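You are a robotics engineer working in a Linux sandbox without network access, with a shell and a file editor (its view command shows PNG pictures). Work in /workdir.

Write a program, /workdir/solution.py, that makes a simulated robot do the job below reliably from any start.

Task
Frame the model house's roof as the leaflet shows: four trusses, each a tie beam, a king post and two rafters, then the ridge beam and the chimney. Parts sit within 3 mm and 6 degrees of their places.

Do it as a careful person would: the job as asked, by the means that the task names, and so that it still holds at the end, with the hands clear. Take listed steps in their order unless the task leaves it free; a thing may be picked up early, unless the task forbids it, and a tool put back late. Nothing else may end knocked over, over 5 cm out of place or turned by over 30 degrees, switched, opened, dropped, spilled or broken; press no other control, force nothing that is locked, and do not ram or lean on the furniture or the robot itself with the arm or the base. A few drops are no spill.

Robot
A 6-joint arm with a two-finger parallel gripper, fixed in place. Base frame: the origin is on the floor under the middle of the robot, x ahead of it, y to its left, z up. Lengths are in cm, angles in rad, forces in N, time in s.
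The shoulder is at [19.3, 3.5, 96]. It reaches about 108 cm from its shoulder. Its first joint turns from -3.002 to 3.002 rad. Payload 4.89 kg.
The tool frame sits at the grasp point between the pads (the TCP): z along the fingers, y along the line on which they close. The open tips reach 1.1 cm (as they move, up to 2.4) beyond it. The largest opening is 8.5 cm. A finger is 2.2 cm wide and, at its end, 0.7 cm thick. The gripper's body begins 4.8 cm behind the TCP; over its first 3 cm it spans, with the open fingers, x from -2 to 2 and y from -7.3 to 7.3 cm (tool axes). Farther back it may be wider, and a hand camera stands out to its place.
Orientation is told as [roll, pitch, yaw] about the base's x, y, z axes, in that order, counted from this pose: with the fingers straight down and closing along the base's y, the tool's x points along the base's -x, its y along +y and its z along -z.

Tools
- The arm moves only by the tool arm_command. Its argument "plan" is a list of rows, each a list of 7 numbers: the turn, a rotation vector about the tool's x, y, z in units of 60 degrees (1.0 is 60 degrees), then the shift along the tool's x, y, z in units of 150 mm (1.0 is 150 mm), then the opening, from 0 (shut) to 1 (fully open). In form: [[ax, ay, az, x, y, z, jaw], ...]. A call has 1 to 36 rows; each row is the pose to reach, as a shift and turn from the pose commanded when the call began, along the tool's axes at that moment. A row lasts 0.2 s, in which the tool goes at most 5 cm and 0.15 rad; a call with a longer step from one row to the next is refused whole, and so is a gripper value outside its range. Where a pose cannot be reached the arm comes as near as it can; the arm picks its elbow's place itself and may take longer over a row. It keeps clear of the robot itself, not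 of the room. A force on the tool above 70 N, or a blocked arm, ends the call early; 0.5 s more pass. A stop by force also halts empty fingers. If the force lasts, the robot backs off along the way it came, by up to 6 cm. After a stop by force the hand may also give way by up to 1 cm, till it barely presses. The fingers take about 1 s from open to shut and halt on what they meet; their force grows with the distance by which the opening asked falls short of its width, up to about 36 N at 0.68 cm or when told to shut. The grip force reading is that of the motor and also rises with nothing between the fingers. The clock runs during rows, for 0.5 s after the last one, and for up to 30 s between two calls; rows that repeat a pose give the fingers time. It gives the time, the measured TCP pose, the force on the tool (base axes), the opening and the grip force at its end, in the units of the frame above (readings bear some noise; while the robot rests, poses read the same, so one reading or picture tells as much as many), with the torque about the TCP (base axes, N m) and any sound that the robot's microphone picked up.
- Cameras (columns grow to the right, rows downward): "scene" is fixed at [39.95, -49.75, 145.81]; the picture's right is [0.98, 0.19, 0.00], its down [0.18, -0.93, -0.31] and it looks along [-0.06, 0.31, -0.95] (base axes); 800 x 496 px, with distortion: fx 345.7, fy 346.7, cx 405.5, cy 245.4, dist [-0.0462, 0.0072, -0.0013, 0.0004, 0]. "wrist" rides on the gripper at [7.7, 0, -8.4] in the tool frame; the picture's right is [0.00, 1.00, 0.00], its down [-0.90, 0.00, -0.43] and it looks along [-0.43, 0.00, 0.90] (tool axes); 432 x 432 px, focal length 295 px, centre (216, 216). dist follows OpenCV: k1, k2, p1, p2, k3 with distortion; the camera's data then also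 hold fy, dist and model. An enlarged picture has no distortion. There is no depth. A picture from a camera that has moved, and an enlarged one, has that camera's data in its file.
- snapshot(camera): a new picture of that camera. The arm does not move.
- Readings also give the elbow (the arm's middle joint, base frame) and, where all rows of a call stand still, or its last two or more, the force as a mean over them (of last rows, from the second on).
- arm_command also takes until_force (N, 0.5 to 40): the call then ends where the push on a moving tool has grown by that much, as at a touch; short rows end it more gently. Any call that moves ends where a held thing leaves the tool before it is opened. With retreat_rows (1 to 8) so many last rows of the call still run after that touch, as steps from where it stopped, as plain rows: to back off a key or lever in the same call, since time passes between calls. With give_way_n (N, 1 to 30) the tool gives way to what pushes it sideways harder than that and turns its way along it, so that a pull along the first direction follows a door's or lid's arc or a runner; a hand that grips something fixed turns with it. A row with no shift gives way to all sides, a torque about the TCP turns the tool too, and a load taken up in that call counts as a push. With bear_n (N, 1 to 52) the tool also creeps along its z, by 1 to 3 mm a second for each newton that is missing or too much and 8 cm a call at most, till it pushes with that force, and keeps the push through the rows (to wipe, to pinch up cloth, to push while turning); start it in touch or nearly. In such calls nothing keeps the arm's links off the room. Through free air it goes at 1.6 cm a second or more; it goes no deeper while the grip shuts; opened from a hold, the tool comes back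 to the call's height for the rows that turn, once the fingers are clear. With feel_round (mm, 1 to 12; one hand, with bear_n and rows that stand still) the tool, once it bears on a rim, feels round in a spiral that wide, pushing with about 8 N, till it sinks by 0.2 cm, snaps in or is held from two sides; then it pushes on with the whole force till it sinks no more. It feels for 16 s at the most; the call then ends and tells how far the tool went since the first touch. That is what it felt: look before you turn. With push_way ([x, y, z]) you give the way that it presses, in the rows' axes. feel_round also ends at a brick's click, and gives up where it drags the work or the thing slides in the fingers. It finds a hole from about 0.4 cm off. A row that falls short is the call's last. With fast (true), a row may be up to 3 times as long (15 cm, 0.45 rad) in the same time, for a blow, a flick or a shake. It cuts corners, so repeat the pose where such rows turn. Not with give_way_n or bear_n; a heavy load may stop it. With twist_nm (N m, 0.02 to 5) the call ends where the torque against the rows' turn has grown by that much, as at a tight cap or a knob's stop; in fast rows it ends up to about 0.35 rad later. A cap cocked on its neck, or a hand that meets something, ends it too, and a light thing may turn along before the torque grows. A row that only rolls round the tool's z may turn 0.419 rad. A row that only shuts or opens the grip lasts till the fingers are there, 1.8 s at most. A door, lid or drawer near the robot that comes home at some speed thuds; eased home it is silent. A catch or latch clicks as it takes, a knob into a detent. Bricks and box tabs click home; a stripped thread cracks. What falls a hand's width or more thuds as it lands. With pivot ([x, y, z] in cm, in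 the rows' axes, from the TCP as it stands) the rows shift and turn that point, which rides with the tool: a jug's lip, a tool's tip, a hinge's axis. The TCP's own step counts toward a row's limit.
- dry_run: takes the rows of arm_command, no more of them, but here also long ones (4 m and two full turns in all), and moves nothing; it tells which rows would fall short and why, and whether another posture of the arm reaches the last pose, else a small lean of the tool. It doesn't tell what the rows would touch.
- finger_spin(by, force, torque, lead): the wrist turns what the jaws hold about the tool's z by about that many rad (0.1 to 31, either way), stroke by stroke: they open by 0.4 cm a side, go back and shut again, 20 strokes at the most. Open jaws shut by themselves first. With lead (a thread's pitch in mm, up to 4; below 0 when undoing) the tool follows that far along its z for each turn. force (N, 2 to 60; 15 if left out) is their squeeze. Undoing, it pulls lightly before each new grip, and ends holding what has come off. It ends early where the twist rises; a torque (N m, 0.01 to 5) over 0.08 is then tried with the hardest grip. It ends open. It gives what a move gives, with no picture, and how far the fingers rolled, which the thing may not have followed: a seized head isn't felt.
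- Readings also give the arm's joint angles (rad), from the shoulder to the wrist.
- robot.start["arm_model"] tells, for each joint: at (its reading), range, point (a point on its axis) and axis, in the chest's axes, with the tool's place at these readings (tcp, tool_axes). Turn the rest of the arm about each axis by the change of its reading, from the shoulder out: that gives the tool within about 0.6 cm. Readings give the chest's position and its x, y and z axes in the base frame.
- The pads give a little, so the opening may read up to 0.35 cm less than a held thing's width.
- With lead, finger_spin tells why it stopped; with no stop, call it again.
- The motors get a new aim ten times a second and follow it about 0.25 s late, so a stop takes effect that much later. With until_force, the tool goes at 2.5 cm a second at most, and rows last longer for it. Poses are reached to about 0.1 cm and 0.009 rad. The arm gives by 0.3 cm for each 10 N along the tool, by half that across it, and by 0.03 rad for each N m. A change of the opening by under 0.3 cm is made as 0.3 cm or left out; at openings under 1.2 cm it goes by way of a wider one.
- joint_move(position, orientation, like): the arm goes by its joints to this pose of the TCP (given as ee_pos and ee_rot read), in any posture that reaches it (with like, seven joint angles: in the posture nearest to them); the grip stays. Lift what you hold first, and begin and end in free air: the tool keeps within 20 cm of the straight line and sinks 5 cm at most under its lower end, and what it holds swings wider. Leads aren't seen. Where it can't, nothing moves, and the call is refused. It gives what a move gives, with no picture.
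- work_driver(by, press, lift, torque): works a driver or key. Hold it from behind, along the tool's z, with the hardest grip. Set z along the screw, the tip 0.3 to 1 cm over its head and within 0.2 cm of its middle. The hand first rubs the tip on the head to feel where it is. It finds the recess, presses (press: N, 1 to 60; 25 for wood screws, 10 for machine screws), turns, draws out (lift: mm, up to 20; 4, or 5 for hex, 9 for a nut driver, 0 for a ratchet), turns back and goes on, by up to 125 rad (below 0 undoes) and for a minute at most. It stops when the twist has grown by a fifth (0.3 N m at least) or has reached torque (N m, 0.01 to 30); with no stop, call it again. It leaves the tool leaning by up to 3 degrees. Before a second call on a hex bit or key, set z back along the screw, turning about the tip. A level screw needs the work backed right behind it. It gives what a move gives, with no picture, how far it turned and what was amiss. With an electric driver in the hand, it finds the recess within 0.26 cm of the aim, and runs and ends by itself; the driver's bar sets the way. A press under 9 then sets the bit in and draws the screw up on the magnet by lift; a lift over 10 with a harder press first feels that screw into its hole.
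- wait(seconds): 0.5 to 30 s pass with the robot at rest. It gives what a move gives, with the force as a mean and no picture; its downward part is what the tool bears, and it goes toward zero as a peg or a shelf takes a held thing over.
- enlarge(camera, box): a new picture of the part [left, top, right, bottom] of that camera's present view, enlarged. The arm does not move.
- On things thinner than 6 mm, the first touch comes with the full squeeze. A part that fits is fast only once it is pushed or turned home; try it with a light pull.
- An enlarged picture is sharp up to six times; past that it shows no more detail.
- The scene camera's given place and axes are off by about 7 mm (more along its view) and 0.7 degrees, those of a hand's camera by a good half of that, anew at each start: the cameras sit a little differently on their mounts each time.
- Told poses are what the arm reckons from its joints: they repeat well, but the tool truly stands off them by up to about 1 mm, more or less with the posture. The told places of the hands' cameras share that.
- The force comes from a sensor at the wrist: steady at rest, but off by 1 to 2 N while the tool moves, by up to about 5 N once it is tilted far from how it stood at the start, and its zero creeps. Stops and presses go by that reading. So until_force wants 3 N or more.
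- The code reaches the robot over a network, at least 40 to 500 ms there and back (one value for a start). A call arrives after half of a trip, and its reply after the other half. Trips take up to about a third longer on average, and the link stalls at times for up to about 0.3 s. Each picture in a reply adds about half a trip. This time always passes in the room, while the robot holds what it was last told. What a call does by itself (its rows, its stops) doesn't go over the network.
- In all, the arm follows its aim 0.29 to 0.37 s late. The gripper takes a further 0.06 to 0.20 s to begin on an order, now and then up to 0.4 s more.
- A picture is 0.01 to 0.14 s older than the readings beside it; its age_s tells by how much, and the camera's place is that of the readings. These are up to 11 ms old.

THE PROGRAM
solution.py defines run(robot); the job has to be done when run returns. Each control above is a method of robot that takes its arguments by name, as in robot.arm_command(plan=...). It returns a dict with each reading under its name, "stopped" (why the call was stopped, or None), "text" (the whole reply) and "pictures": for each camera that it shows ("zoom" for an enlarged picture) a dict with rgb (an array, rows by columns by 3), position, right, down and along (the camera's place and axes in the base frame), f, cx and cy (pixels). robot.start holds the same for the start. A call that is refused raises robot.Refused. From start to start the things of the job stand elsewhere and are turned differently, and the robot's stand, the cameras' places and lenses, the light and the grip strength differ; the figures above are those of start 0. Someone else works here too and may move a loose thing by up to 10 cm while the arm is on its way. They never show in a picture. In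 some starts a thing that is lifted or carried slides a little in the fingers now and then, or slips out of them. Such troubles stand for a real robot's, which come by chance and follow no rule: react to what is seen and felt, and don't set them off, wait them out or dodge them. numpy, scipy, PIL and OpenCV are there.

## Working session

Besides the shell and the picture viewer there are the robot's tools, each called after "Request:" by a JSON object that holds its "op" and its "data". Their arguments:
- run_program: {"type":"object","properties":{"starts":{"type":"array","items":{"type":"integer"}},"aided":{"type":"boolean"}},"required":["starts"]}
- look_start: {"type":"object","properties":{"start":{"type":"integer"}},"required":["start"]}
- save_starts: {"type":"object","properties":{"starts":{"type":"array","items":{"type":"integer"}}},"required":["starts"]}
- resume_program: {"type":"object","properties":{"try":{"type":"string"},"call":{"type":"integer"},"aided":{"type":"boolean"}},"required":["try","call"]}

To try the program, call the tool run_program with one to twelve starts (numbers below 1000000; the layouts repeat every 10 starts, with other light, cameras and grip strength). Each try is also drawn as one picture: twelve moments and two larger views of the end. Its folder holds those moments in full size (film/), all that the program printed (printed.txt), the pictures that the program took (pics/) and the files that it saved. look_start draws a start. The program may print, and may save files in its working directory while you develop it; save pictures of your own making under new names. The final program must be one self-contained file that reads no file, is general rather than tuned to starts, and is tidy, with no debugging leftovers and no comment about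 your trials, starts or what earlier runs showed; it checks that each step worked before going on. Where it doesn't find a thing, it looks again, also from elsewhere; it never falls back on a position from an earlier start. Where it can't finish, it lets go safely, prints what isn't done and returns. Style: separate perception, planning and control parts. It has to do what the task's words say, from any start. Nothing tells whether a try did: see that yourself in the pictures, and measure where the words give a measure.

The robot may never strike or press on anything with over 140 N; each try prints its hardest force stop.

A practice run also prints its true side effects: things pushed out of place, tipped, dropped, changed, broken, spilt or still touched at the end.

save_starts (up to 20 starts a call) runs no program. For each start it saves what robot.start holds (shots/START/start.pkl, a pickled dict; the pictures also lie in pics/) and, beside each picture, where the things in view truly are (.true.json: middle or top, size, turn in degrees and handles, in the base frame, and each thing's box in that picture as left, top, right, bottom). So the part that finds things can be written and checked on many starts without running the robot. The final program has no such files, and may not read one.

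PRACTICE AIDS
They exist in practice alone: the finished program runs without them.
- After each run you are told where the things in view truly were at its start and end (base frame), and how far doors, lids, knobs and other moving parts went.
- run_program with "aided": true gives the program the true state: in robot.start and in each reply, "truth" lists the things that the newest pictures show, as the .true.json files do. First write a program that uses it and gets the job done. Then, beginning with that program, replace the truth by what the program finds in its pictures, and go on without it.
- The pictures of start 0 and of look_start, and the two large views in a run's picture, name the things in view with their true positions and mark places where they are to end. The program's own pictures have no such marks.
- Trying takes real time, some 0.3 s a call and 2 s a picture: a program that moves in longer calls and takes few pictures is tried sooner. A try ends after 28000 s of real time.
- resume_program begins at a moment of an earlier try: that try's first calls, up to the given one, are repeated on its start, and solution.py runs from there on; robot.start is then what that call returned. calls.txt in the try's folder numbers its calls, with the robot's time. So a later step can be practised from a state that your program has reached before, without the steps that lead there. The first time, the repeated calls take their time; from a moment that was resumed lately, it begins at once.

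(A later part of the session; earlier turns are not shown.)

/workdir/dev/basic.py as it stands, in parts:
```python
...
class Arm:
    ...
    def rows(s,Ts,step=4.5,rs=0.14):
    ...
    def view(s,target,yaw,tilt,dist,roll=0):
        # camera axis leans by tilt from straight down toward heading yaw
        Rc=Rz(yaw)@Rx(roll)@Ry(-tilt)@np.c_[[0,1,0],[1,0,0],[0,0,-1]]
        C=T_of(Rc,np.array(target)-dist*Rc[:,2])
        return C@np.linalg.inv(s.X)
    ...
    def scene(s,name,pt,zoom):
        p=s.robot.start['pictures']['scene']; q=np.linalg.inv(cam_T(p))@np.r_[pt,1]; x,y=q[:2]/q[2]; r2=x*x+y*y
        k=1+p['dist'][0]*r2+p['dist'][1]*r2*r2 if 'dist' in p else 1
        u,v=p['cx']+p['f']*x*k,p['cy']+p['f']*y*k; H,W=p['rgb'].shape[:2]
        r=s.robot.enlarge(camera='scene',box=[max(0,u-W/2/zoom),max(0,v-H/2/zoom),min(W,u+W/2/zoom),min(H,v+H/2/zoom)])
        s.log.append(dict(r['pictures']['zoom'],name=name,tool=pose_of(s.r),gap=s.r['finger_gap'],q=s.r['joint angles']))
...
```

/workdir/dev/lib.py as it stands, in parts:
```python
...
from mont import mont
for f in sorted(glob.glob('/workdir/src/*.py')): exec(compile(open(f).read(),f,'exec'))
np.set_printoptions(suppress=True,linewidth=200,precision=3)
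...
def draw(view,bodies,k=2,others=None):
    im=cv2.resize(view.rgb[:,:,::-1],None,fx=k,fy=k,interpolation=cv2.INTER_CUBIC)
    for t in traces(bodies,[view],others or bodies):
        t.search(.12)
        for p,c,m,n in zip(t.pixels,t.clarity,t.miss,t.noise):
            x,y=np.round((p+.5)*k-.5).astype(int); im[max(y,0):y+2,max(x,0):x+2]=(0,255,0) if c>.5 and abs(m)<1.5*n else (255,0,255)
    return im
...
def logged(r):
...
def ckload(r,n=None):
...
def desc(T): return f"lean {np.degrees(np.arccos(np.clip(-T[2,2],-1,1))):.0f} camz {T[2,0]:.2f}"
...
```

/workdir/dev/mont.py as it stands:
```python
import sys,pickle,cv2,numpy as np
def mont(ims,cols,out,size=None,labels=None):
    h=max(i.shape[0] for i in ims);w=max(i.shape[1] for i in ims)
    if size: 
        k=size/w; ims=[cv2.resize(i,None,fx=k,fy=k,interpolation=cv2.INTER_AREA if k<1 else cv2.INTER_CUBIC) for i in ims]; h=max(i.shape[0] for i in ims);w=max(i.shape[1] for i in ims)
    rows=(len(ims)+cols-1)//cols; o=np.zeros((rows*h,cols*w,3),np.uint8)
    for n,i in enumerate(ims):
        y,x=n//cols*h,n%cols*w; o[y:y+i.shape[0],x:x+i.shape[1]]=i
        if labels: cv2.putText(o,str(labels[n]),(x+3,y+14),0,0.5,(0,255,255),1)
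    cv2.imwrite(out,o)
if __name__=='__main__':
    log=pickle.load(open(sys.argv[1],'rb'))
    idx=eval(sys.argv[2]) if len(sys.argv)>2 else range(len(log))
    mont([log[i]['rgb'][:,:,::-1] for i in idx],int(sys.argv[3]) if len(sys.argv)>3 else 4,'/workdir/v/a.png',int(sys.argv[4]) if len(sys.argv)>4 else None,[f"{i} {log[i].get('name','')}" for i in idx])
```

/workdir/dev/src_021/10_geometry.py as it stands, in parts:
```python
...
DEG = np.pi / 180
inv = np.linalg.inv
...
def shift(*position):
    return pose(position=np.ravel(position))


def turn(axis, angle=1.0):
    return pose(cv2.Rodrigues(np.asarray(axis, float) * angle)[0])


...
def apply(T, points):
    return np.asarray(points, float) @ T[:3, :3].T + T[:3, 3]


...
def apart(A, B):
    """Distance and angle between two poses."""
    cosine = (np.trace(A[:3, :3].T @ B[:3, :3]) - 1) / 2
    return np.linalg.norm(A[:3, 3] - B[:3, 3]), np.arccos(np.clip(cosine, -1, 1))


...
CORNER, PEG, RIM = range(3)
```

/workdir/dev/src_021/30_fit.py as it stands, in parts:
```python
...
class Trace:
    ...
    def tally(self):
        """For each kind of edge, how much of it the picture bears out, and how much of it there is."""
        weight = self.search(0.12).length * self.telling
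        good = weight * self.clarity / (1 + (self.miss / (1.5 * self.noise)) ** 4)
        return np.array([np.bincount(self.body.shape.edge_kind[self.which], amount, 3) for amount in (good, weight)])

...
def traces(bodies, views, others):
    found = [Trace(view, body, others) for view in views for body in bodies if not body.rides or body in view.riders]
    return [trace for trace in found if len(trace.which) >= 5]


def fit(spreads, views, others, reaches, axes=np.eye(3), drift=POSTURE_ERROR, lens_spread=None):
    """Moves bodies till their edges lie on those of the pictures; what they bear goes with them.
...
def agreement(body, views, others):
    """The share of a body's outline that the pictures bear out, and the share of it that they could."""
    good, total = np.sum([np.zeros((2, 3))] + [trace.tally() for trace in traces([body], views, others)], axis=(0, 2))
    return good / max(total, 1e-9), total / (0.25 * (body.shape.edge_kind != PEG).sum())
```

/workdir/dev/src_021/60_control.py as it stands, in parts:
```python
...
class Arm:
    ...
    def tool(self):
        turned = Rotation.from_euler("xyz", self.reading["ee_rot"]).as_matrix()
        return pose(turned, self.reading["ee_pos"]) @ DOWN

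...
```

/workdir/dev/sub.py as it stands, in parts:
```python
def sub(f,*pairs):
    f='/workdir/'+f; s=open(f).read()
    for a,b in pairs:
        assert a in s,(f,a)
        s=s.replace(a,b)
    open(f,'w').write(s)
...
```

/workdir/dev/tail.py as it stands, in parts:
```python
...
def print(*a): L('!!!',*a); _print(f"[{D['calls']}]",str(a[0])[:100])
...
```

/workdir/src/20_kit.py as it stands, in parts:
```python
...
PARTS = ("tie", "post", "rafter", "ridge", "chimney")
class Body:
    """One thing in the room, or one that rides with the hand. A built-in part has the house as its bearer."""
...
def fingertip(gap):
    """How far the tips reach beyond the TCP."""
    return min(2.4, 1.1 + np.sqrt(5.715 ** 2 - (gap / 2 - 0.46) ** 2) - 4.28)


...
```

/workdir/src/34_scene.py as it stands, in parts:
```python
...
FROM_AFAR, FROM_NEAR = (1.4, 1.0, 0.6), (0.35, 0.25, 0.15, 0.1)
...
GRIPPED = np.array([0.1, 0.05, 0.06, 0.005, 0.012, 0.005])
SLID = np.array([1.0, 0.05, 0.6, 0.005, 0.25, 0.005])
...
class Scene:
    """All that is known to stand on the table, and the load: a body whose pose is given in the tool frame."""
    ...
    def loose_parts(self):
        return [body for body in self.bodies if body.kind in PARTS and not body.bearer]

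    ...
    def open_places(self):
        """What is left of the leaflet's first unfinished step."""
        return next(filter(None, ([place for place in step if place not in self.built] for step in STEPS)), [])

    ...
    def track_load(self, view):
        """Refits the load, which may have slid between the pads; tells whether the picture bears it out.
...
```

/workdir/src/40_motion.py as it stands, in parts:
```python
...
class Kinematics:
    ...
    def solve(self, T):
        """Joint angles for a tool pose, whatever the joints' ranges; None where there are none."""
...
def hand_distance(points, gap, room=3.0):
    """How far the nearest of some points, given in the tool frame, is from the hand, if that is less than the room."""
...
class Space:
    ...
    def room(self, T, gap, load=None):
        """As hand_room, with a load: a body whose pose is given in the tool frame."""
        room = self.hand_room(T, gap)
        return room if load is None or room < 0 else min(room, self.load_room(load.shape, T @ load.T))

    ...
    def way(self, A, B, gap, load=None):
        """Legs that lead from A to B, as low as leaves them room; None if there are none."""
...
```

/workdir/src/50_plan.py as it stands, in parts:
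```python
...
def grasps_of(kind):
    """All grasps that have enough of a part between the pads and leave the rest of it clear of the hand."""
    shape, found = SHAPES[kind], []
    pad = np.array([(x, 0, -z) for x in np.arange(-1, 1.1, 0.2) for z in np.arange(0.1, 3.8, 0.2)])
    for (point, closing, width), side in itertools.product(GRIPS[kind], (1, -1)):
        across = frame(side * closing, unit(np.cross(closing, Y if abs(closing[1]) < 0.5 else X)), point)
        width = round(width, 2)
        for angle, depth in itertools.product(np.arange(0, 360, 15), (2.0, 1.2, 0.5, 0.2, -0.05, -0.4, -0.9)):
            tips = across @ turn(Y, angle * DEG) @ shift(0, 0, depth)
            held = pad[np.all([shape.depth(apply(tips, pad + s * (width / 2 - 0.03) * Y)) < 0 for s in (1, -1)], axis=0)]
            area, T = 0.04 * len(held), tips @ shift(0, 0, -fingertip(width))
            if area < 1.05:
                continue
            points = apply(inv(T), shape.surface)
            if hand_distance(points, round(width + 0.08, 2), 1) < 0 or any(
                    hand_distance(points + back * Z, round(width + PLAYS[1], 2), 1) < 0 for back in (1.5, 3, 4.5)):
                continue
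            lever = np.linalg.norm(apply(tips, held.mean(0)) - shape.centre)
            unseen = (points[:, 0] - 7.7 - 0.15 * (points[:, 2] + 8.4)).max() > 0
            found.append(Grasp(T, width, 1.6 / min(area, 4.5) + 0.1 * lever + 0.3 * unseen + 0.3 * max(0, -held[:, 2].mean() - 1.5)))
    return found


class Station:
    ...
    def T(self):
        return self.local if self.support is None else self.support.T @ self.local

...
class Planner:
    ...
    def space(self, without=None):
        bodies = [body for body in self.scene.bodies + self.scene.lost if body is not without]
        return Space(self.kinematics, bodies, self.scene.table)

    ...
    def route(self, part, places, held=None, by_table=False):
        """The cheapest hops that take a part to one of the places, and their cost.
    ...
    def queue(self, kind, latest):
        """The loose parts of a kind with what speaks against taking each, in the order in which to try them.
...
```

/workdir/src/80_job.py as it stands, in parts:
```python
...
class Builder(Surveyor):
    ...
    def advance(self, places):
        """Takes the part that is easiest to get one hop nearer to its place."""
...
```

```bash
cd /workdir && export OMP_NUM_THREADS=1 OPENBLAS_NUM_THREADS=1 && cat dev/sub.py && cat > dev/e1.py <<'E'
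exec(open('/workdir/dev/sub.py').read())
sub('50_plan',("""            if hand_distance(points, round(width + 0.08, 2), 1) < 0 or any(
""","""            between = (np.abs(points[:, 0]) < 1.1) & (points[:, 2] < fingertip(width))
            if np.abs(points[between, 1]).max() > width / 2 + 0.04 or hand_distance(points, round(width + 0.3, 2), 1) < 0 or any(
"""))
E
python3 dev/e1.py; cat > dev/t.py <<'E'
exec(open('/workdir/dev/lib.py').read())
print({k:len(grasps_of(k)) for k in PARTS})
E
python3 dev/t.py
```

```text
def sub(f,*pairs):
    f='/workdir/'+f; s=open(f).read()
    for a,b in pairs:
        assert a in s,(f,a)
        s=s.replace(a,b)
    open(f,'w').write(s)
def between(f,a,b,new):
    f='/workdir/'+f; s=open(f).read(); i=s.index(a); j=s.index(b,i) if b else len(s)
    open(f,'w').write(s[:i]+new+s[j:])
{'tie': 1640, 'post': 522, 'rafter': 1304, 'ridge': 1012, 'chimney': 1092}Traceback (most recent call last):
  File "/workdir/dev/e1.py", line 2, in <module>
    sub('50_plan',("""            if hand_distance(points, round(width + 0.08, 2), 1) < 0 or any(
    ~~~^^^^^^^^^^^^^^^^^^^^^^^^^^^^^^^^^^^^^^^^^^^^^^^^^^^^^^^^^^^^^^^^^^^^^^^^^^^^^^^^^^^^^^^^^^
    ""","""            between = (np.abs(points[:, 0]) < 1.1) & (points[:, 2] < fingertip(width))
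    ^^^^^^^^^^^^^^^^^^^^^^^^^^^^^^^^^^^^^^^^^^^^^^^^^^^^^^^^^^^^^^^^^^^^^^^^^^^^^^^^^^^^^^^^^^^^^
                if np.abs(points[between, 1]).max() > width / 2 + 0.04 or hand_distance(points, round(width + 0.3, 2), 1) < 0 or any(
                ^^^^^^^^^^^^^^^^^^^^^^^^^^^^^^^^^^^^^^^^^^^^^^^^^^^^^^^^^^^^^^^^^^^^^^^^^^^^^^^^^^^^^^^^^^^^^^^^^^^^^^^^^^^^^^^^^^^^^
    """))
    ^^^^^
  File "<string>", line 2, in sub
FileNotFoundError: [Errno 2] No such file or directory: '/workdir/50_plan'
```

```bash
cd /workdir && ls runs/021_start5*/leaf* | head -30; ls runs/021_start53/ | head -80 | tr '\n' ' '
```

```text
runs/021_start50/leaf0.jpg
runs/021_start50/leaf1.jpg
runs/021_start50/leaf2.jpg
runs/021_start50/leaf3.jpg
runs/021_start51/leaf0.jpg
runs/021_start51/leaf1.jpg
runs/021_start51/leaf2.jpg
runs/021_start51/leaf3.jpg
runs/021_start56/leaf0.jpg
runs/021_start56/leaf1.jpg
runs/021_start56/leaf2.jpg
runs/021_start56/leaf3.jpg
calls.txt ck101.pkl ck120.pkl ck126.pkl ck144.pkl ck162.pkl ck180.pkl ck229.pkl ck235.pkl ck256.pkl ck278.pkl ck320.pkl ck360.pkl ck369.pkl ck375.pkl ck399.pkl ck424.pkl ck430.pkl ck453.pkl ck46.pkl ck492.pkl ck516.pkl ck545.pkl ck548.pkl ck570.pkl ck573.pkl ck590.pkl ck593.pkl ck611.pkl ck639.pkl ck65.pkl ck669.pkl ck685.pkl ck688.pkl ck705.pkl ck708.pkl ck725.pkl ck728.pkl ck745.pkl ck83.pkl ck865.pkl ck898.pkl ck921.pkl ck924.pkl ck953.pkl film film.png log.pkl log.txt pics printed.txt solution.py 
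```

```bash
cd /workdir && export OMP_NUM_THREADS=1 OPENBLAS_NUM_THREADS=1 && sed -i "s#sub('50_plan'#sub('src/50_plan.py'#" dev/e1.py && python3 dev/e1.py && python3 dev/t.py && python3 -c "
import cv2,numpy as np
I=[cv2.imread(f'runs/021_start50/leaf{k}.jpg') for k in range(4)]
print([i.shape for i in I])
cv2.imwrite('v/a.png',np.vstack([np.hstack(I[:2]),np.hstack(I[2:])]))"
```

```text
{'tie': 2072, 'post': 652, 'rafter': 1540, 'ridge': 1310, 'chimney': 1248}
[(432, 432, 3), (432, 432, 3), (432, 432, 3), (432, 432, 3)]
```

View /workdir/v/a.png

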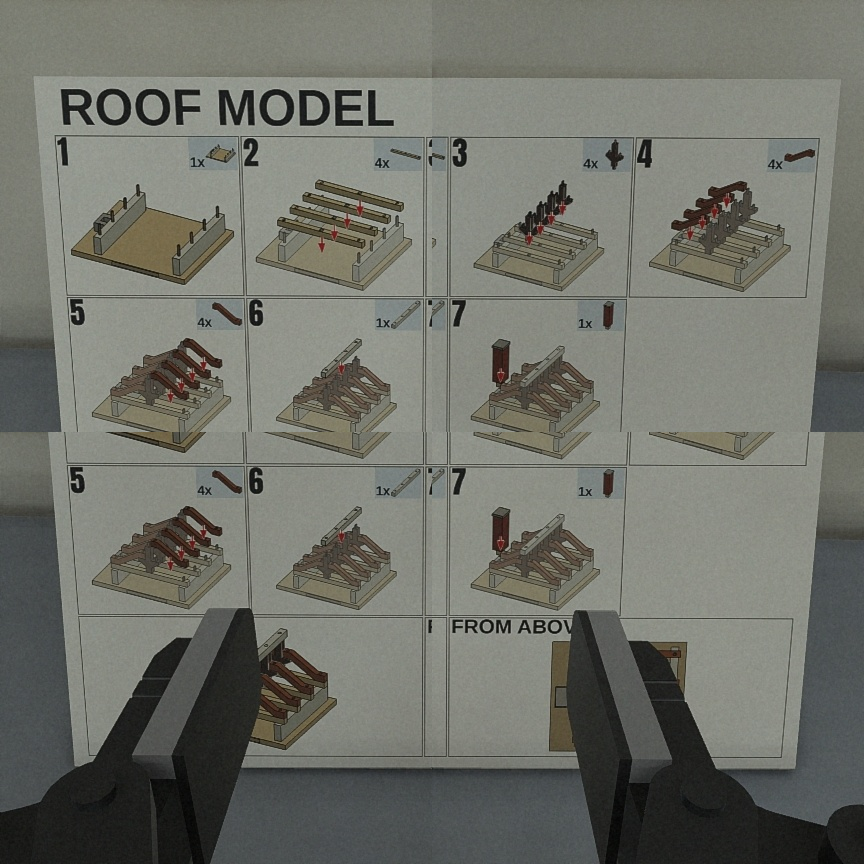

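```bash
cd /workdir && python3 -c "
import cv2,numpy as np
R=[]
for s in (51,56):
    I=[cv2.imread(f'runs/021_start{s}/leaf{k}.jpg') for k in (0,1,3)]
    R.append(np.hstack(I))
cv2.imwrite('v/a.png',np.vstack(R))"
```

```text
(no output)
```

View /workdir/v/a.png

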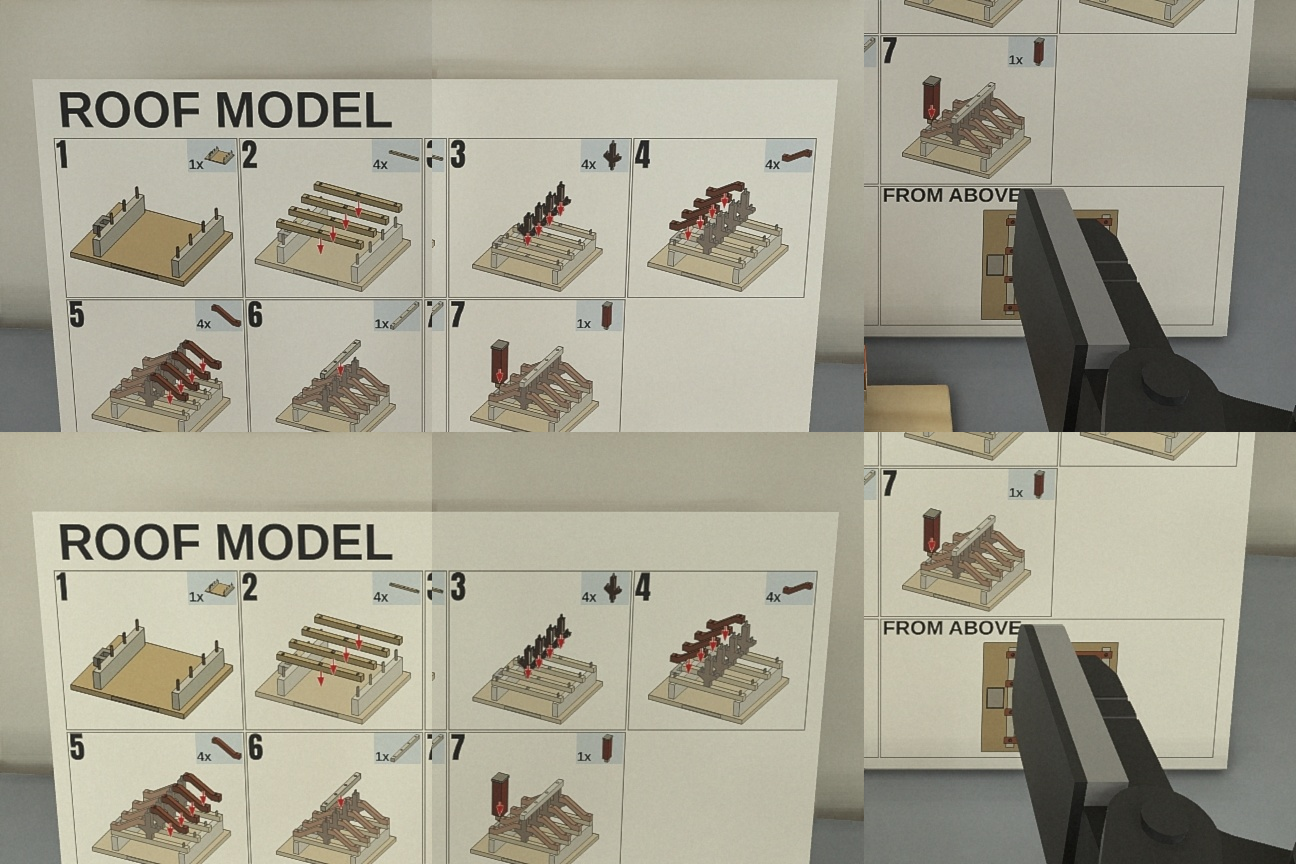

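```bash
cd /workdir && export OMP_NUM_THREADS=1 OPENBLAS_NUM_THREADS=1 && cat > dev/t1.py <<'E'
import sys
src=open('/workdir/dev/lib.py').read()
if sys.argv[1]=='old': src=src.replace('/workdir/src/','/workdir/dev/src_021/')
exec(src)
for s in (50,52,53,54,57,59):
    fs=sorted(int(f.split('ck')[-1][:-4]) for f in glob.glob(f'/workdir/runs/021_start{s}/ck*.pkl'))
    seen=set()
    for n in fs:
        b=ckload(f'021_start{s}',n); k=len(b.scene.built)
        if k in seen or k not in (0,4,8,11,13,15,16,17): continue
        seen.add(k); P=b.scene.open_places(); q=b.planner.queue(P[0].kind,None)
        if not q: continue
        t=time.time(); h,c=b.planner.route(q[0][0],P[:1])
        print(s,n,k,P[0].kind,'%.1f'%c,[(x.station.support and x.station.support.kind[:3],desc(x.station.T@x.grasp.T).replace('lean ','').replace('camz ','')) for x in h or []],'%.1fs'%(time.time()-t),flush=True)
E
(python3 dev/t1.py old > /tmp/old.txt 2>&1 &) ; python3 dev/t1.py new > /tmp/new.txt 2>&1; sleep 3; paste -d'|' <(cut -c1-90 /tmp/old.txt) <(cut -d' ' -f5- /tmp/new.txt) | column -t -s'|'
```

```text
bash: column: command not found
```

```bash
cd /workdir && paste -d'|' <(cut -c1-90 /tmp/old.txt) <(cut -d' ' -f5- /tmp/new.txt) | tr -d "'()[]"
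```

```text
50 42 0 tie 4.2 hou, 0 0.00 2.6s|4.2 hou, 0 0.00 2.7s
50 115 4 post 3.7 hou, 0 0.00 0.8s|3.7 hou, 0 0.00 0.8s
50 193 8 rafter 12.9 hol, 60 0.87, hou, 68 -0.38 3.9s|12.7 hol, 60 0.87, hou, 68 -0.38 3.2s
50 261 11 rafter 11.7 hol, 54 -0.59, hou, 60 0.87 1.2s|11.3 hol, 54 -0.59, hou, 60 0.87 0.9s
50 348 13 rafter 12.8 hol, 60 -0.87, hou, 60 0.87 1.4s|12.7 hol, 60 -0.87, hou, 60 0.87 1.4s
50 427 15 rafter inf  5.9s|inf  5.3s
50 482 16 ridge 4.3 hou, 0 0.00 2.1s|4.3 hou, 0 0.00 2.2s
50 505 17 chimney 4.3 hou, 45 0.71 2.0s|4.3 hou, 45 0.71 2.0s
52 46 0 tie 4.6 hou, 0 0.00 0.1s|4.6 hou, 0 0.00 0.1s
52 124 4 post 3.7 hou, 0 0.00 0.2s|3.7 hou, 0 0.00 0.2s
52 201 8 rafter 7.4 hou, 67 -0.38 0.3s|7.4 hou, 67 -0.38 0.3s
52 270 11 rafter inf  0.2s|inf  0.2s
52 390 13 rafter inf  0.2s|inf  0.3s
52 523 15 rafter inf  4.9s|inf  4.1s
52 607 16 ridge 4.2 hou, 0 0.00 0.4s|4.2 hou, 0 0.00 0.4s
52 630 17 chimney 4.7 hou, 0 0.00 0.2s|4.7 hou, 0 0.00 0.1s
53 46 0 tie 4.2 hou, 0 0.00 0.4s|4.2 hou, 0 0.00 0.4s
53 120 4 post 3.7 hou, 0 0.00 0.1s|3.7 hou, 0 0.00 0.1s
53 229 8 rafter 3.9 hou, 30 0.50 0.1s|3.9 hou, 30 0.50 0.1s
53 360 11 rafter 14.7 hou, 45 -0.71, hou, 15 -0.26 2.5s|inf  4.8s
53 492 13 rafter 14.7 hou, 45 -0.71, hou, 15 -0.26 2.4s|inf  4.9s
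54 48 0 tie 4.2 hou, 0 0.00 0.3s|4.2 hou, 0 0.00 0.4s
54 123 4 post 3.7 hou, 0 0.00 0.2s|3.7 hou, 0 0.00 0.2s
54 200 8 rafter 4.0 hou, 30 0.50 0.1s|4.0 hou, 30 0.50 0.1s
54 308 11 rafter inf  0.0s|inf  0.0s
54 520 13 rafter 13.3 hol, 60 -0.87, hou, 60 0.87 0.5s|13.1 hol, 60 -0.87, hou, 60 0.87 0.4s
57 80 0 tie 4.2 hou, 0 0.00 0.3s|4.2 hou, 0 0.00 0.3s
57 154 4 post 3.7 hou, 0 0.00 0.2s|3.7 hou, 0 0.00 0.2s
57 237 8 rafter 3.7 hou, 0 0.00 0.1s|3.7 hou, 0 0.00 0.1s
57 357 11 rafter 15.0 hou, 60 -0.87, hou, 15 -0.26 3.5s|18.5 hou, 77 0.81, hol, 0 0.00, hou, 60 0.86 6.0s
57 637 13 rafter inf  0.3s|inf  0.3s
57 736 15 rafter inf  0.3s|inf  0.3s
57 762 16 ridge 5.0 hou, 15 0.26 0.6s|5.0 hou, 15 0.26 0.5s
57 784 17 chimney 4.3 hou, 45 0.71 0.2s|4.3 hou, 45 0.71 0.2s
59 46 0 tie 4.8 hou, 0 0.00 0.4s|4.8 hou, 0 0.00 0.5s
59 130 4 post 3.7 hou, 0 0.00 0.2s|3.7 hou, 0 0.00 0.2s
59 247 8 rafter 7.6 hou, 74 -0.47 0.2s|7.6 hou, 74 -0.47 0.2s
59 360 11 rafter inf  0.2s|inf  0.2s
59 572 13 rafter inf  0.1s|inf  0.1s
59 667 15 rafter inf  0.1s|inf  0.1s
59 726 16 ridge 4.2 hou, 0 0.00 0.5s|4.2 hou, 0 0.00 0.6s
59 749 17 chimney 4.3 hou, 45 0.71 0.1s|4.3 hou, 45 0.71 0.1s
```

```bash
cd /workdir && export OMP_NUM_THREADS=1 OPENBLAS_NUM_THREADS=1 && cat > dev/t1.py <<'E'
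exec(open('/workdir/dev/lib.py').read())
class Done(Exception): pass
for s in map(int,sys.argv[1:]):
    fs=sorted(int(f.split('ck')[-1][:-4]) for f in glob.glob(f'/workdir/runs/021_start{s}/ck*.pkl'))
    seen=set()
    for n in fs:
        b=ckload(f'021_start{s}',n); k=len(b.scene.built)
        if k in seen or not 8<=k<16 or b.scene.lost: continue
        seen.add(k); P=b.scene.open_places()
        for p in b.scene.loose_parts(): p.examined=True
        R={}; r0=b.planner.route
        def route(*a,**kw):
            h,c=r0(*a,**kw)
            if h: R[id(h[0])]=(h,c)
            return h,c
        b.planner.route=route
        def take(part,hop):
            h,c=R[id(hop)]
            print(s,n,k,'%.1f'%c,desc(part.T@hop.grasp.T)[5:].replace('camz ',''),'>',' > '.join(f"{(x.station.place and 'PL') or (x.station.support and x.station.support.kind[:3]) or 'tab'} {desc(x.station.T@x.grasp.T)[5:].replace('camz ','')}" for x in h),'%.0fs'%(time.time()-t),flush=True)
        b.take=take; b.put=lambda h:None; b.drag=lambda p:print(s,n,k,'DRAG %.0fs'%(time.time()-t),flush=True)
        t=time.time(); b.advance(P)
E
(python3 dev/t1.py 50 52 53 > /tmp/old.txt 2>&1 &) ; python3 dev/t1.py 54 57 59 56 > /tmp/new.txt 2>&1; sleep 3; cat /tmp/old.txt /tmp/new.txt
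```

```text
50 193 8 12.7 5 -0.09 > hol 60 0.87 > PL 68 -0.38 3s
50 220 9 3.4 1 0.01 > PL 0 0.00 0s
50 240 10 3.7 2 -0.00 > PL 0 0.00 0s
50 261 11 11.3 51 0.78 > hol 54 -0.59 > PL 60 0.87 1s
50 301 12 12.7 29 0.49 > hol 60 -0.87 > PL 60 0.87 6s
50 348 13 12.7 29 0.49 > hol 60 -0.87 > PL 60 0.87 1s
50 387 14 17.2 0 0.00 > tab 0 -0.00 > hol 54 -0.59 > PL 60 0.87 19s
50 427 15 17.2 0 0.00 > tab 0 -0.00 > hol 54 -0.59 > PL 60 0.87 14s
52 201 8 7.4 40 0.64 > PL 67 -0.38 0s
52 229 9 3.4 2 0.01 > PL 0 -0.00 0s
52 249 10 3.4 1 0.01 > PL 0 -0.00 0s
52 270 11 14.0 30 -0.50 > hol 60 0.87 > PL 68 0.38 2s
52 315 12 16.6 30 -0.50 > hol 60 0.87 > tab 19 -0.33 > PL 30 0.50 79s
54 200 8 4.0 5 0.07 > PL 30 0.50 2s
54 227 9 12.3 33 0.53 > hol 60 -0.87 > PL 60 0.87 1s
54 268 10 11.8 30 -0.50 > hol 60 0.87 > PL 60 0.87 1s
54 308 11 11.8 30 -0.50 > hol 60 0.87 > PL 60 0.87 1s
54 478 12 10.5 3 0.05 > hol 0 0.00 > PL 67 0.38 4s
54 520 13 13.1 30 0.50 > hol 60 -0.87 > PL 60 0.87 0s
54 620 14 17.5 15 0.26 > tab 15 0.26 > hol 60 0.87 > PL 60 0.87 12s
57 237 8 3.7 1 0.00 > PL 0 0.00 0s
57 263 9 12.8 30 0.50 > hol 65 -0.73 > PL 60 0.87 4s
57 312 10 15.2 15 -0.26 > hou 75 0.97 > PL 60 0.86 10s
57 357 11 17.3 1 0.00 > tab 0 -0.00 > hol 60 0.87 > PL 75 0.97 30s
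57 399 12 12.8 30 -0.49 > hol 60 0.87 > PL 67 0.38 1s
57 637 13 16.9 15 -0.27 > hou 75 0.97 > PL 75 0.97 6s
57 691 14 16.8 15 -0.25 > hou 75 0.97 > PL 75 0.97 1s
57 736 15 DRAG 1s
59 247 8 7.6 30 0.49 > PL 74 -0.47 0s
59 279 9 3.5 4 -0.00 > PL 0 -0.00 1s
59 300 10 15.4 30 -0.50 > hou 60 0.87 > PL 60 0.87 3s
59 360 11 16.1 30 -0.49 > hol 60 0.87 > hol 30 0.50 > PL 45 0.71 3s
59 513 12 17.8 15 0.26 > tab 15 0.26 > hol 54 -0.59 > PL 60 0.87 8s
59 572 13 19.0 16 0.19 > tab 15 0.26 > hol 54 -0.59 > PL 60 0.87 4s
59 625 14 DRAG 1s
59 667 15 DRAG 0s
56 207 8 11.2 29 -0.48 > hol 60 0.87 > PL 60 0.87 2s
56 259 9 3.6 2 0.01 > PL 0 0.00 1s
56 279 10 11.8 30 -0.50 > hol 60 0.87 > PL 60 0.87 6s
56 318 11 11.8 30 -0.50 > hol 60 0.87 > PL 60 0.87 1s
56 369 12 17.4 0 0.00 > tab 0 -0.00 > hol 60 0.87 > PL 75 0.97 24s
56 417 13 17.4 0 0.00 > tab 0 -0.00 > hol 60 0.87 > PL 75 0.97 21s
56 472 14 17.5 8 0.06 > tab 0 -0.00 > hol 60 0.87 > PL 75 0.97 9s
56 609 15 17.6 0 0.00 > tab 0 -0.00 > hol 60 0.87 > PL 75 0.97 4s
```

```bash
cd /workdir && export OMP_NUM_THREADS=1 OPENBLAS_NUM_THREADS=1 && cat /tmp/old.txt | tail -8; cat > dev/t2.py <<'E'
exec(open('/workdir/dev/lib.py').read())
rng=np.random.default_rng(0)
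for s in (58,55,57,53):
    d,V=logged(f'021_start{s}'); b=ckload(f'021_start{s}')
    tools=[p['tool'] for p in d['log']]; sp=b.planner.space()
    goals=[T for T in tools if sp.room(T,3.0)>2]
    print(s,len(tools),len(goals),'from the last pose:',np.mean([b.planner.way(b.arm.aim,goals[k],3.0) is not None for k in rng.integers(len(goals),size=15)]),flush=True)
    bad=0
    for _ in range(60):
        A,B=(goals[k] for k in rng.integers(len(goals),size=2))
        if b.planner.way(A,B,3.0) is None:
            bad+=1; print('  none',b.kinematics.solve(A).round(2),b.kinematics.solve(B).round(2))
    print(' bad',bad)
E
python3 dev/t2.py
```

```text
50 348 13 12.7 29 0.49 > hol 60 -0.87 > PL 60 0.87 1s
50 387 14 17.2 0 0.00 > tab 0 -0.00 > hol 54 -0.59 > PL 60 0.87 19s
50 427 15 17.2 0 0.00 > tab 0 -0.00 > hol 54 -0.59 > PL 60 0.87 14s
52 201 8 7.4 40 0.64 > PL 67 -0.38 0s
52 229 9 3.4 2 0.01 > PL 0 -0.00 0s
52 249 10 3.4 1 0.01 > PL 0 -0.00 0s
52 270 11 14.0 30 -0.50 > hol 60 0.87 > PL 68 0.38 2s
52 315 12 16.6 30 -0.50 > hol 60 0.87 > tab 19 -0.33 > PL 30 0.50 79s
58 162 92 from the last pose: 1.0
 bad 0
55 128 96 from the last pose: 1.0
 bad 0
57 282 176 from the last pose: 1.0
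 bad 0
53 318 146 from the last pose: 1.0
 bad 0
```

```bash
cd /workdir && export OMP_NUM_THREADS=1 OPENBLAS_NUM_THREADS=1 && cat > dev/t3.py <<'E'
exec(open('/workdir/dev/lib.py').read())
for s in (53,54,59,57):
    d,V=logged(f'021_start{s}'); prev=None; out=[]; t=time.time(); n=0
    for i,p in enumerate(d['log']):
        if not p['name'].endswith('sight') or not p.get('riders'): prev=None if not p.get('riders') else prev; continue
        v,B,R=V(i); old=inv(v.tool)@R[-1].T
        if prev is not None:
            sc=Scene(); sc.bodies=B; sc.load=Body(R[-1].kind,prev); sc.load.examined=True
            ok=sc.track_load(v); n+=1
            dd,da=apart(shift(0,0,-1.5)@sc.load.T@inv(old)@shift(0,0,1.5),np.eye(4))
            if dd>.08 or da>1*DEG or sc.load.merit<.7: print(s,i,R[-1].kind,ok,'%.2f'%sc.load.merit,'vs old %.2f %.1f'%(dd,da/DEG),'vs prev %.1f'%(apart(sc.load.T,prev)[1]/DEG),flush=True)
        prev=old
    print(s,n,'%.1fs each'%((time.time()-t)/n))
E
python3 dev/t3.py
```

```text
53 64 post True 0.81 vs old 0.14 1.3 vs prev 0.8
53 112 rafter True 0.90 vs old 0.54 0.8 vs prev 0.8
53 113 rafter True 0.90 vs old 0.50 0.1 vs prev 0.3
53 114 rafter True 0.90 vs old 0.54 0.1 vs prev 0.1
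53 115 rafter True 0.92 vs old 0.82 4.1 vs prev 0.3
53 120 rafter True 0.91 vs old 0.57 2.5 vs prev 0.2
53 138 rafter True 0.90 vs old 0.49 0.3 vs prev 0.3
53 139 rafter True 0.81 vs old 0.66 0.9 vs prev 0.7
53 156 rafter True 0.89 vs old 0.52 1.0 vs prev 0.9
53 157 rafter True 0.91 vs old 0.47 2.9 vs prev 1.7
53 158 rafter True 0.91 vs old 0.50 2.9 vs prev 3.0
53 159 rafter True 0.89 vs old 0.56 1.6 vs prev 1.6
53 160 rafter True 0.90 vs old 0.55 1.5 vs prev 1.5
53 246 rafter True 1.00 vs old 0.42 9.6 vs prev 0.0
53 249 rafter True 1.00 vs old 0.63 32.2 vs prev 0.0
53 250 rafter True 0.62 vs old 1.39 9.6 vs prev 16.3
53 251 rafter True 0.64 vs old 0.00 0.0 vs prev 4.7
53 252 rafter True 0.90 vs old 0.54 30.3 vs prev 30.2
53 253 rafter True 0.89 vs old 0.56 30.8 vs prev 30.5
53 256 rafter True 0.71 vs old 0.66 25.9 vs prev 28.9
53 257 rafter True 0.88 vs old 0.14 27.4 vs prev 29.1
53 258 rafter True 0.89 vs old 0.15 27.3 vs prev 27.3
53 259 rafter True 0.91 vs old 0.13 27.5 vs prev 27.5
53 260 rafter True 0.91 vs old 0.13 27.4 vs prev 27.5
53 261 rafter True 0.90 vs old 0.12 27.4 vs prev 27.3
53 262 rafter True 0.90 vs old 0.12 27.5 vs prev 27.6
53 263 rafter True 0.58 vs old 0.06 0.0 vs prev 23.7
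53 136 0.1s each
54 178 rafter True 0.87 vs old 0.16 0.3 vs prev 1.2
54 181 rafter True 0.91 vs old 0.96 2.9 vs prev 0.5
54 94 0.1s each
59 80 0.0s each
57 91 0.0s each
```

```bash
cd /workdir && export OMP_NUM_THREADS=1 OPENBLAS_NUM_THREADS=1 && cat > dev/t3.py <<'E'
exec(open('/workdir/dev/lib.py').read())
d,V=logged('021_start53'); rows=[[],[]]
for i in (112,156,257):
    v0,B,R=V(i-1); prev=inv(v0.tool)@R[-1].T
    v,B,R=V(i); print(agreement(R[-1],[v],B)); rows[0].append(draw(v,R,1,B))
    sc=Scene(); sc.bodies=B; sc.load=Body(R[-1].kind,prev); sc.load.examined=True
    sc.track_load(v); print(agreement(R[-1],[v],B)); rows[1].append(draw(v,R,1,B))
cv2.imwrite('v/a.png',np.vstack([np.hstack(r) for r in rows]))
E
python3 dev/t3.py
```

```text
(np.float64(0.7077633263623273), np.float64(0.7247278293574105))
(np.float64(0.9805476076528653), np.float64(0.6812484162114776))
(np.float64(0.6990129004576114), np.float64(0.7530895321259029))
(np.float64(0.9714893408098082), np.float64(0.6622733336074853))
(np.float64(0.7432141463255841), np.float64(0.49994542779738105))
(np.float64(0.9541303412932973), np.float64(0.7633311290897495))
```

View /workdir/v/a.png

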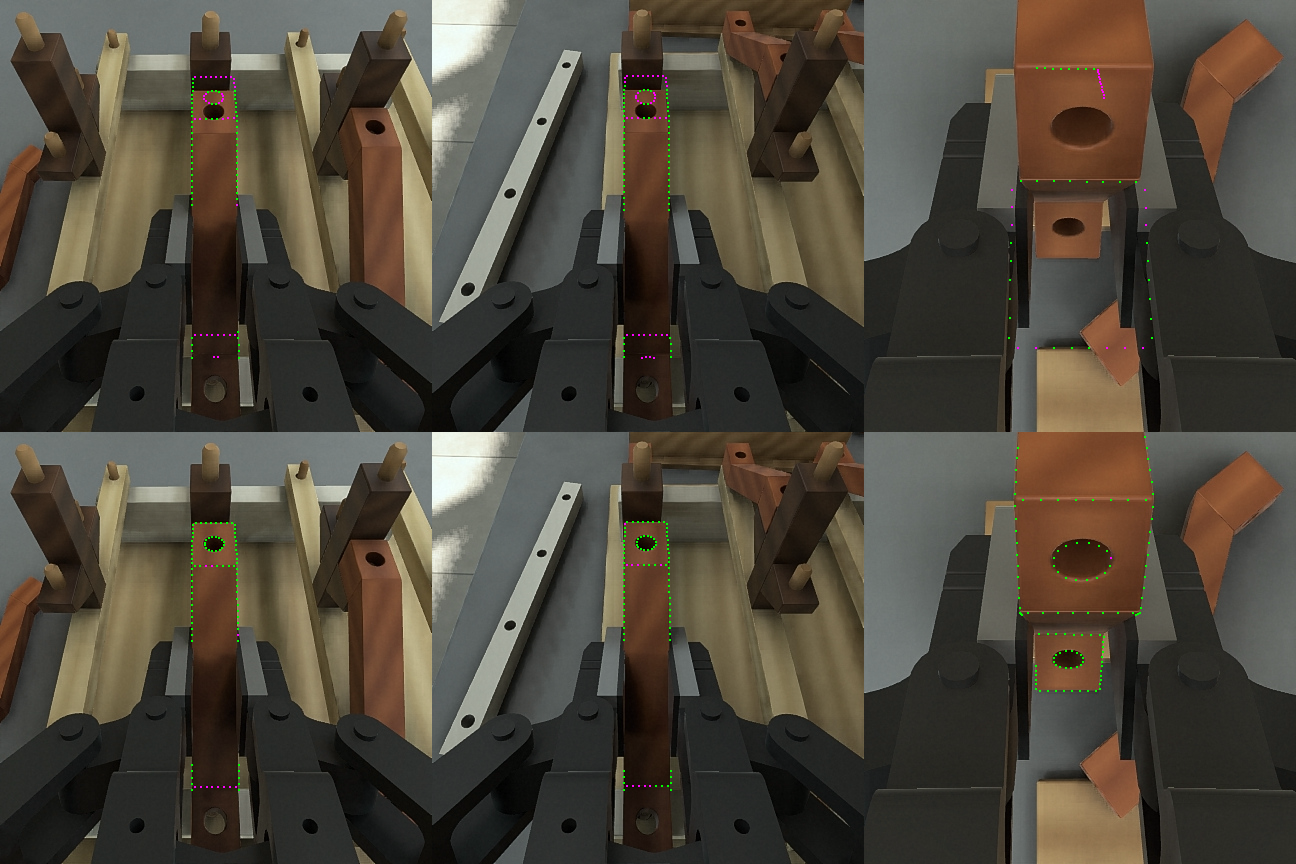

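```bash
cd /workdir && export OMP_NUM_THREADS=1 OPENBLAS_NUM_THREADS=1 && cat > dev/t3.py <<'E'
exec(open('/workdir/dev/lib.py').read())
import collections
def variant(first,later,rims):
    def track_load(self, view):
        rider, found = view.riders[-1], []
        slides = [shift(x, 0, z) @ turn(Y, angle) for angle in (0, -0.15, 0.15, -0.3, 0.3, -0.5, 0.5)
                  for x, z in ((0, 0), (-0.6, 0), (0.6, 0), (0, 0.6))]
        for number, slide in enumerate([np.eye(4)] + slides):
            rider.T = view.tool @ shift(0, 0, 1.5) @ slide @ shift(0, 0, -1.5) @ self.load.T
            fit({rider: SLID if number else GRIPPED}, [view], self.bodies, (0.45, 0.45)[:2 * number] + FROM_NEAR,
                view.tool[:3, :3])
            good, total = sum([trace.tally() for trace in traces([rider], [view], self.bodies)], np.zeros((2, 3)))
            w=np.array([1,rims,rims]); prior=0.06*0.25*(rider.shape.edge_kind != PEG).sum()
            found.append(((good@w + prior * (number == 0)) / (total@w + prior), rider.T))
            if found[-1][0] > (later if number else first):
                break
        self.load.merit, rider.T = max(found, key=lambda pair: pair[0])
        self.load.T = inv(view.tool) @ rider.T
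        return number
    return track_load
VAR={'cur':variant(.8,.85,1),'hi':variant(.92,.88,1),'rim':variant(.85,.85,3),'rimhi':variant(.92,.88,3)}
rng=np.random.default_rng(int(sys.argv[1])); R_=collections.defaultdict(list)
for s in sys.argv[1:]:
    d,V=logged(f'021_start{s}')
    for i,p in enumerate(d['log']):
        if not p['name'].endswith('sight') or not p.get('riders'): continue
        k=p['riders'][-1][0]
        if rng.random()>{'rafter':.3,'tie':.6,'post':.6}.get(k,1): continue
        v,B,R=V(i); true=inv(v.tool)@R[-1].T
        if agreement(R[-1],[v],B)[0]<.8: continue
        for name,S in (('none',np.eye(4)),('shift',shift(apply(turn(Y,rng.uniform(0,6.3)),(rng.uniform(.25,.9),0,0)))),('turn',turn(Y,rng.choice((-1,1))*rng.uniform(2,15)*DEG))):
            for vn,f in VAR.items():
                sc=Scene(); sc.bodies=B; sc.load=Body(k,shift(0,0,1.5)@S@shift(0,0,-1.5)@true)
                n=f(sc,v); err=np.linalg.norm(sc.load.corners-apply(true,sc.load.shape.corners),axis=1).max()
                R_[k,name,vn].append((err,n))
pickle.dump(dict(R_),open(f'/tmp/tl{sys.argv[1]}.pkl','wb'))
E
(python3 dev/t3.py 50 51 52 > /tmp/old.txt 2>&1 &) ; python3 dev/t3.py 56 57 59; sleep 20; cat /tmp/old.txt; cat > dev/t.py <<'E'
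import pickle,numpy as np,collections
R=collections.defaultdict(list)
for f in ('/tmp/tl50.pkl','/tmp/tl56.pkl'):
    for k,v in pickle.load(open(f,'rb')).items(): R[k]+=v
for k in ('tie','post','rafter','ridge','chimney'):
    for n in ('none','shift','turn'):
        print(k,n,len(R[k,n,'cur']),'  '.join(f"{vn} >.15:{(np.array(R[k,n,vn])[:,0]>.15).mean():.2f} >.4:{(np.array(R[k,n,vn])[:,0]>.4).mean():.2f} n{np.array(R[k,n,vn])[:,1].mean():.0f}" for vn in [v for a,b,v in R if a==k and b==n]))
E
python3 dev/t.py
```

```text
53 278 10 11.8 30 -0.50 > hol 60 0.87 > PL 60 0.87 22s
53 360 11 11.5 30 -0.49 > hol 60 0.87 > PL 60 0.86 17s
53 424 12 13.4 27 -0.46 > hol 60 0.87 > PL 67 0.38 3s
53 492 13 18.2 12 0.21 > tab 15 0.26 > hol 60 0.87 > PL 60 0.87 47s
tie none 34 cur >.15:0.00 >.4:0.00 n0  hi >.15:0.00 >.4:0.00 n26  rim >.15:0.03 >.4:0.00 n0  rimhi >.15:0.03 >.4:0.00 n14
tie shift 34 cur >.15:0.29 >.4:0.00 n22  hi >.15:0.29 >.4:0.00 n28  rim >.15:0.32 >.4:0.00 n8  rimhi >.15:0.35 >.4:0.00 n14
tie turn 34 cur >.15:0.35 >.4:0.12 n19  hi >.15:0.35 >.4:0.12 n28  rim >.15:0.32 >.4:0.12 n5  rimhi >.15:0.29 >.4:0.03 n14
post none 57 cur >.15:0.00 >.4:0.00 n0  hi >.15:0.00 >.4:0.00 n14  rim >.15:0.00 >.4:0.00 n2  rimhi >.15:0.05 >.4:0.00 n17
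post shift 57 cur >.15:0.47 >.4:0.05 n15  hi >.15:0.46 >.4:0.05 n26  rim >.15:0.42 >.4:0.04 n11  rimhi >.15:0.49 >.4:0.04 n21
post turn 57 cur >.15:0.53 >.4:0.07 n12  hi >.15:0.47 >.4:0.04 n25  rim >.15:0.49 >.4:0.05 n9  rimhi >.15:0.53 >.4:0.05 n19
rafter none 125 cur >.15:0.00 >.4:0.00 n0  hi >.15:0.00 >.4:0.00 n5  rim >.15:0.02 >.4:0.00 n1  rimhi >.15:0.02 >.4:0.00 n7
rafter shift 125 cur >.15:0.39 >.4:0.13 n9  hi >.15:0.34 >.4:0.11 n15  rim >.15:0.37 >.4:0.11 n9  rimhi >.15:0.34 >.4:0.11 n14
rafter turn 125 cur >.15:0.37 >.4:0.18 n10  hi >.15:0.28 >.4:0.10 n15  rim >.15:0.32 >.4:0.12 n11  rimhi >.15:0.29 >.4:0.10 n15
ridge none 18 cur >.15:0.00 >.4:0.00 n0  hi >.15:0.00 >.4:0.00 n8  rim >.15:0.00 >.4:0.00 n0  rimhi >.15:0.00 >.4:0.00 n0
ridge shift 18 cur >.15:0.06 >.4:0.00 n5  hi >.15:0.00 >.4:0.00 n15  rim >.15:0.00 >.4:0.00 n3  rimhi >.15:0.00 >.4:0.00 n4
ridge turn 18 cur >.15:0.00 >.4:0.00 n5  hi >.15:0.00 >.4:0.00 n15  rim >.15:0.00 >.4:0.00 n3  rimhi >.15:0.00 >.4:0.00 n3
chimney none 21 cur >.15:0.00 >.4:0.00 n0  hi >.15:0.00 >.4:0.00 n3  rim >.15:0.00 >.4:0.00 n0  rimhi >.15:0.00 >.4:0.00 n3
chimney shift 21 cur >.15:0.52 >.4:0.19 n12  hi >.15:0.48 >.4:0.14 n22  rim >.15:0.52 >.4:0.14 n14  rimhi >.15:0.48 >.4:0.14 n22
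chimney turn 21 cur >.15:0.38 >.4:0.00 n19  hi >.15:0.38 >.4:0.00 n22  rim >.15:0.38 >.4:0.00 n19  rimhi >.15:0.38 >.4:0.00 n22
```

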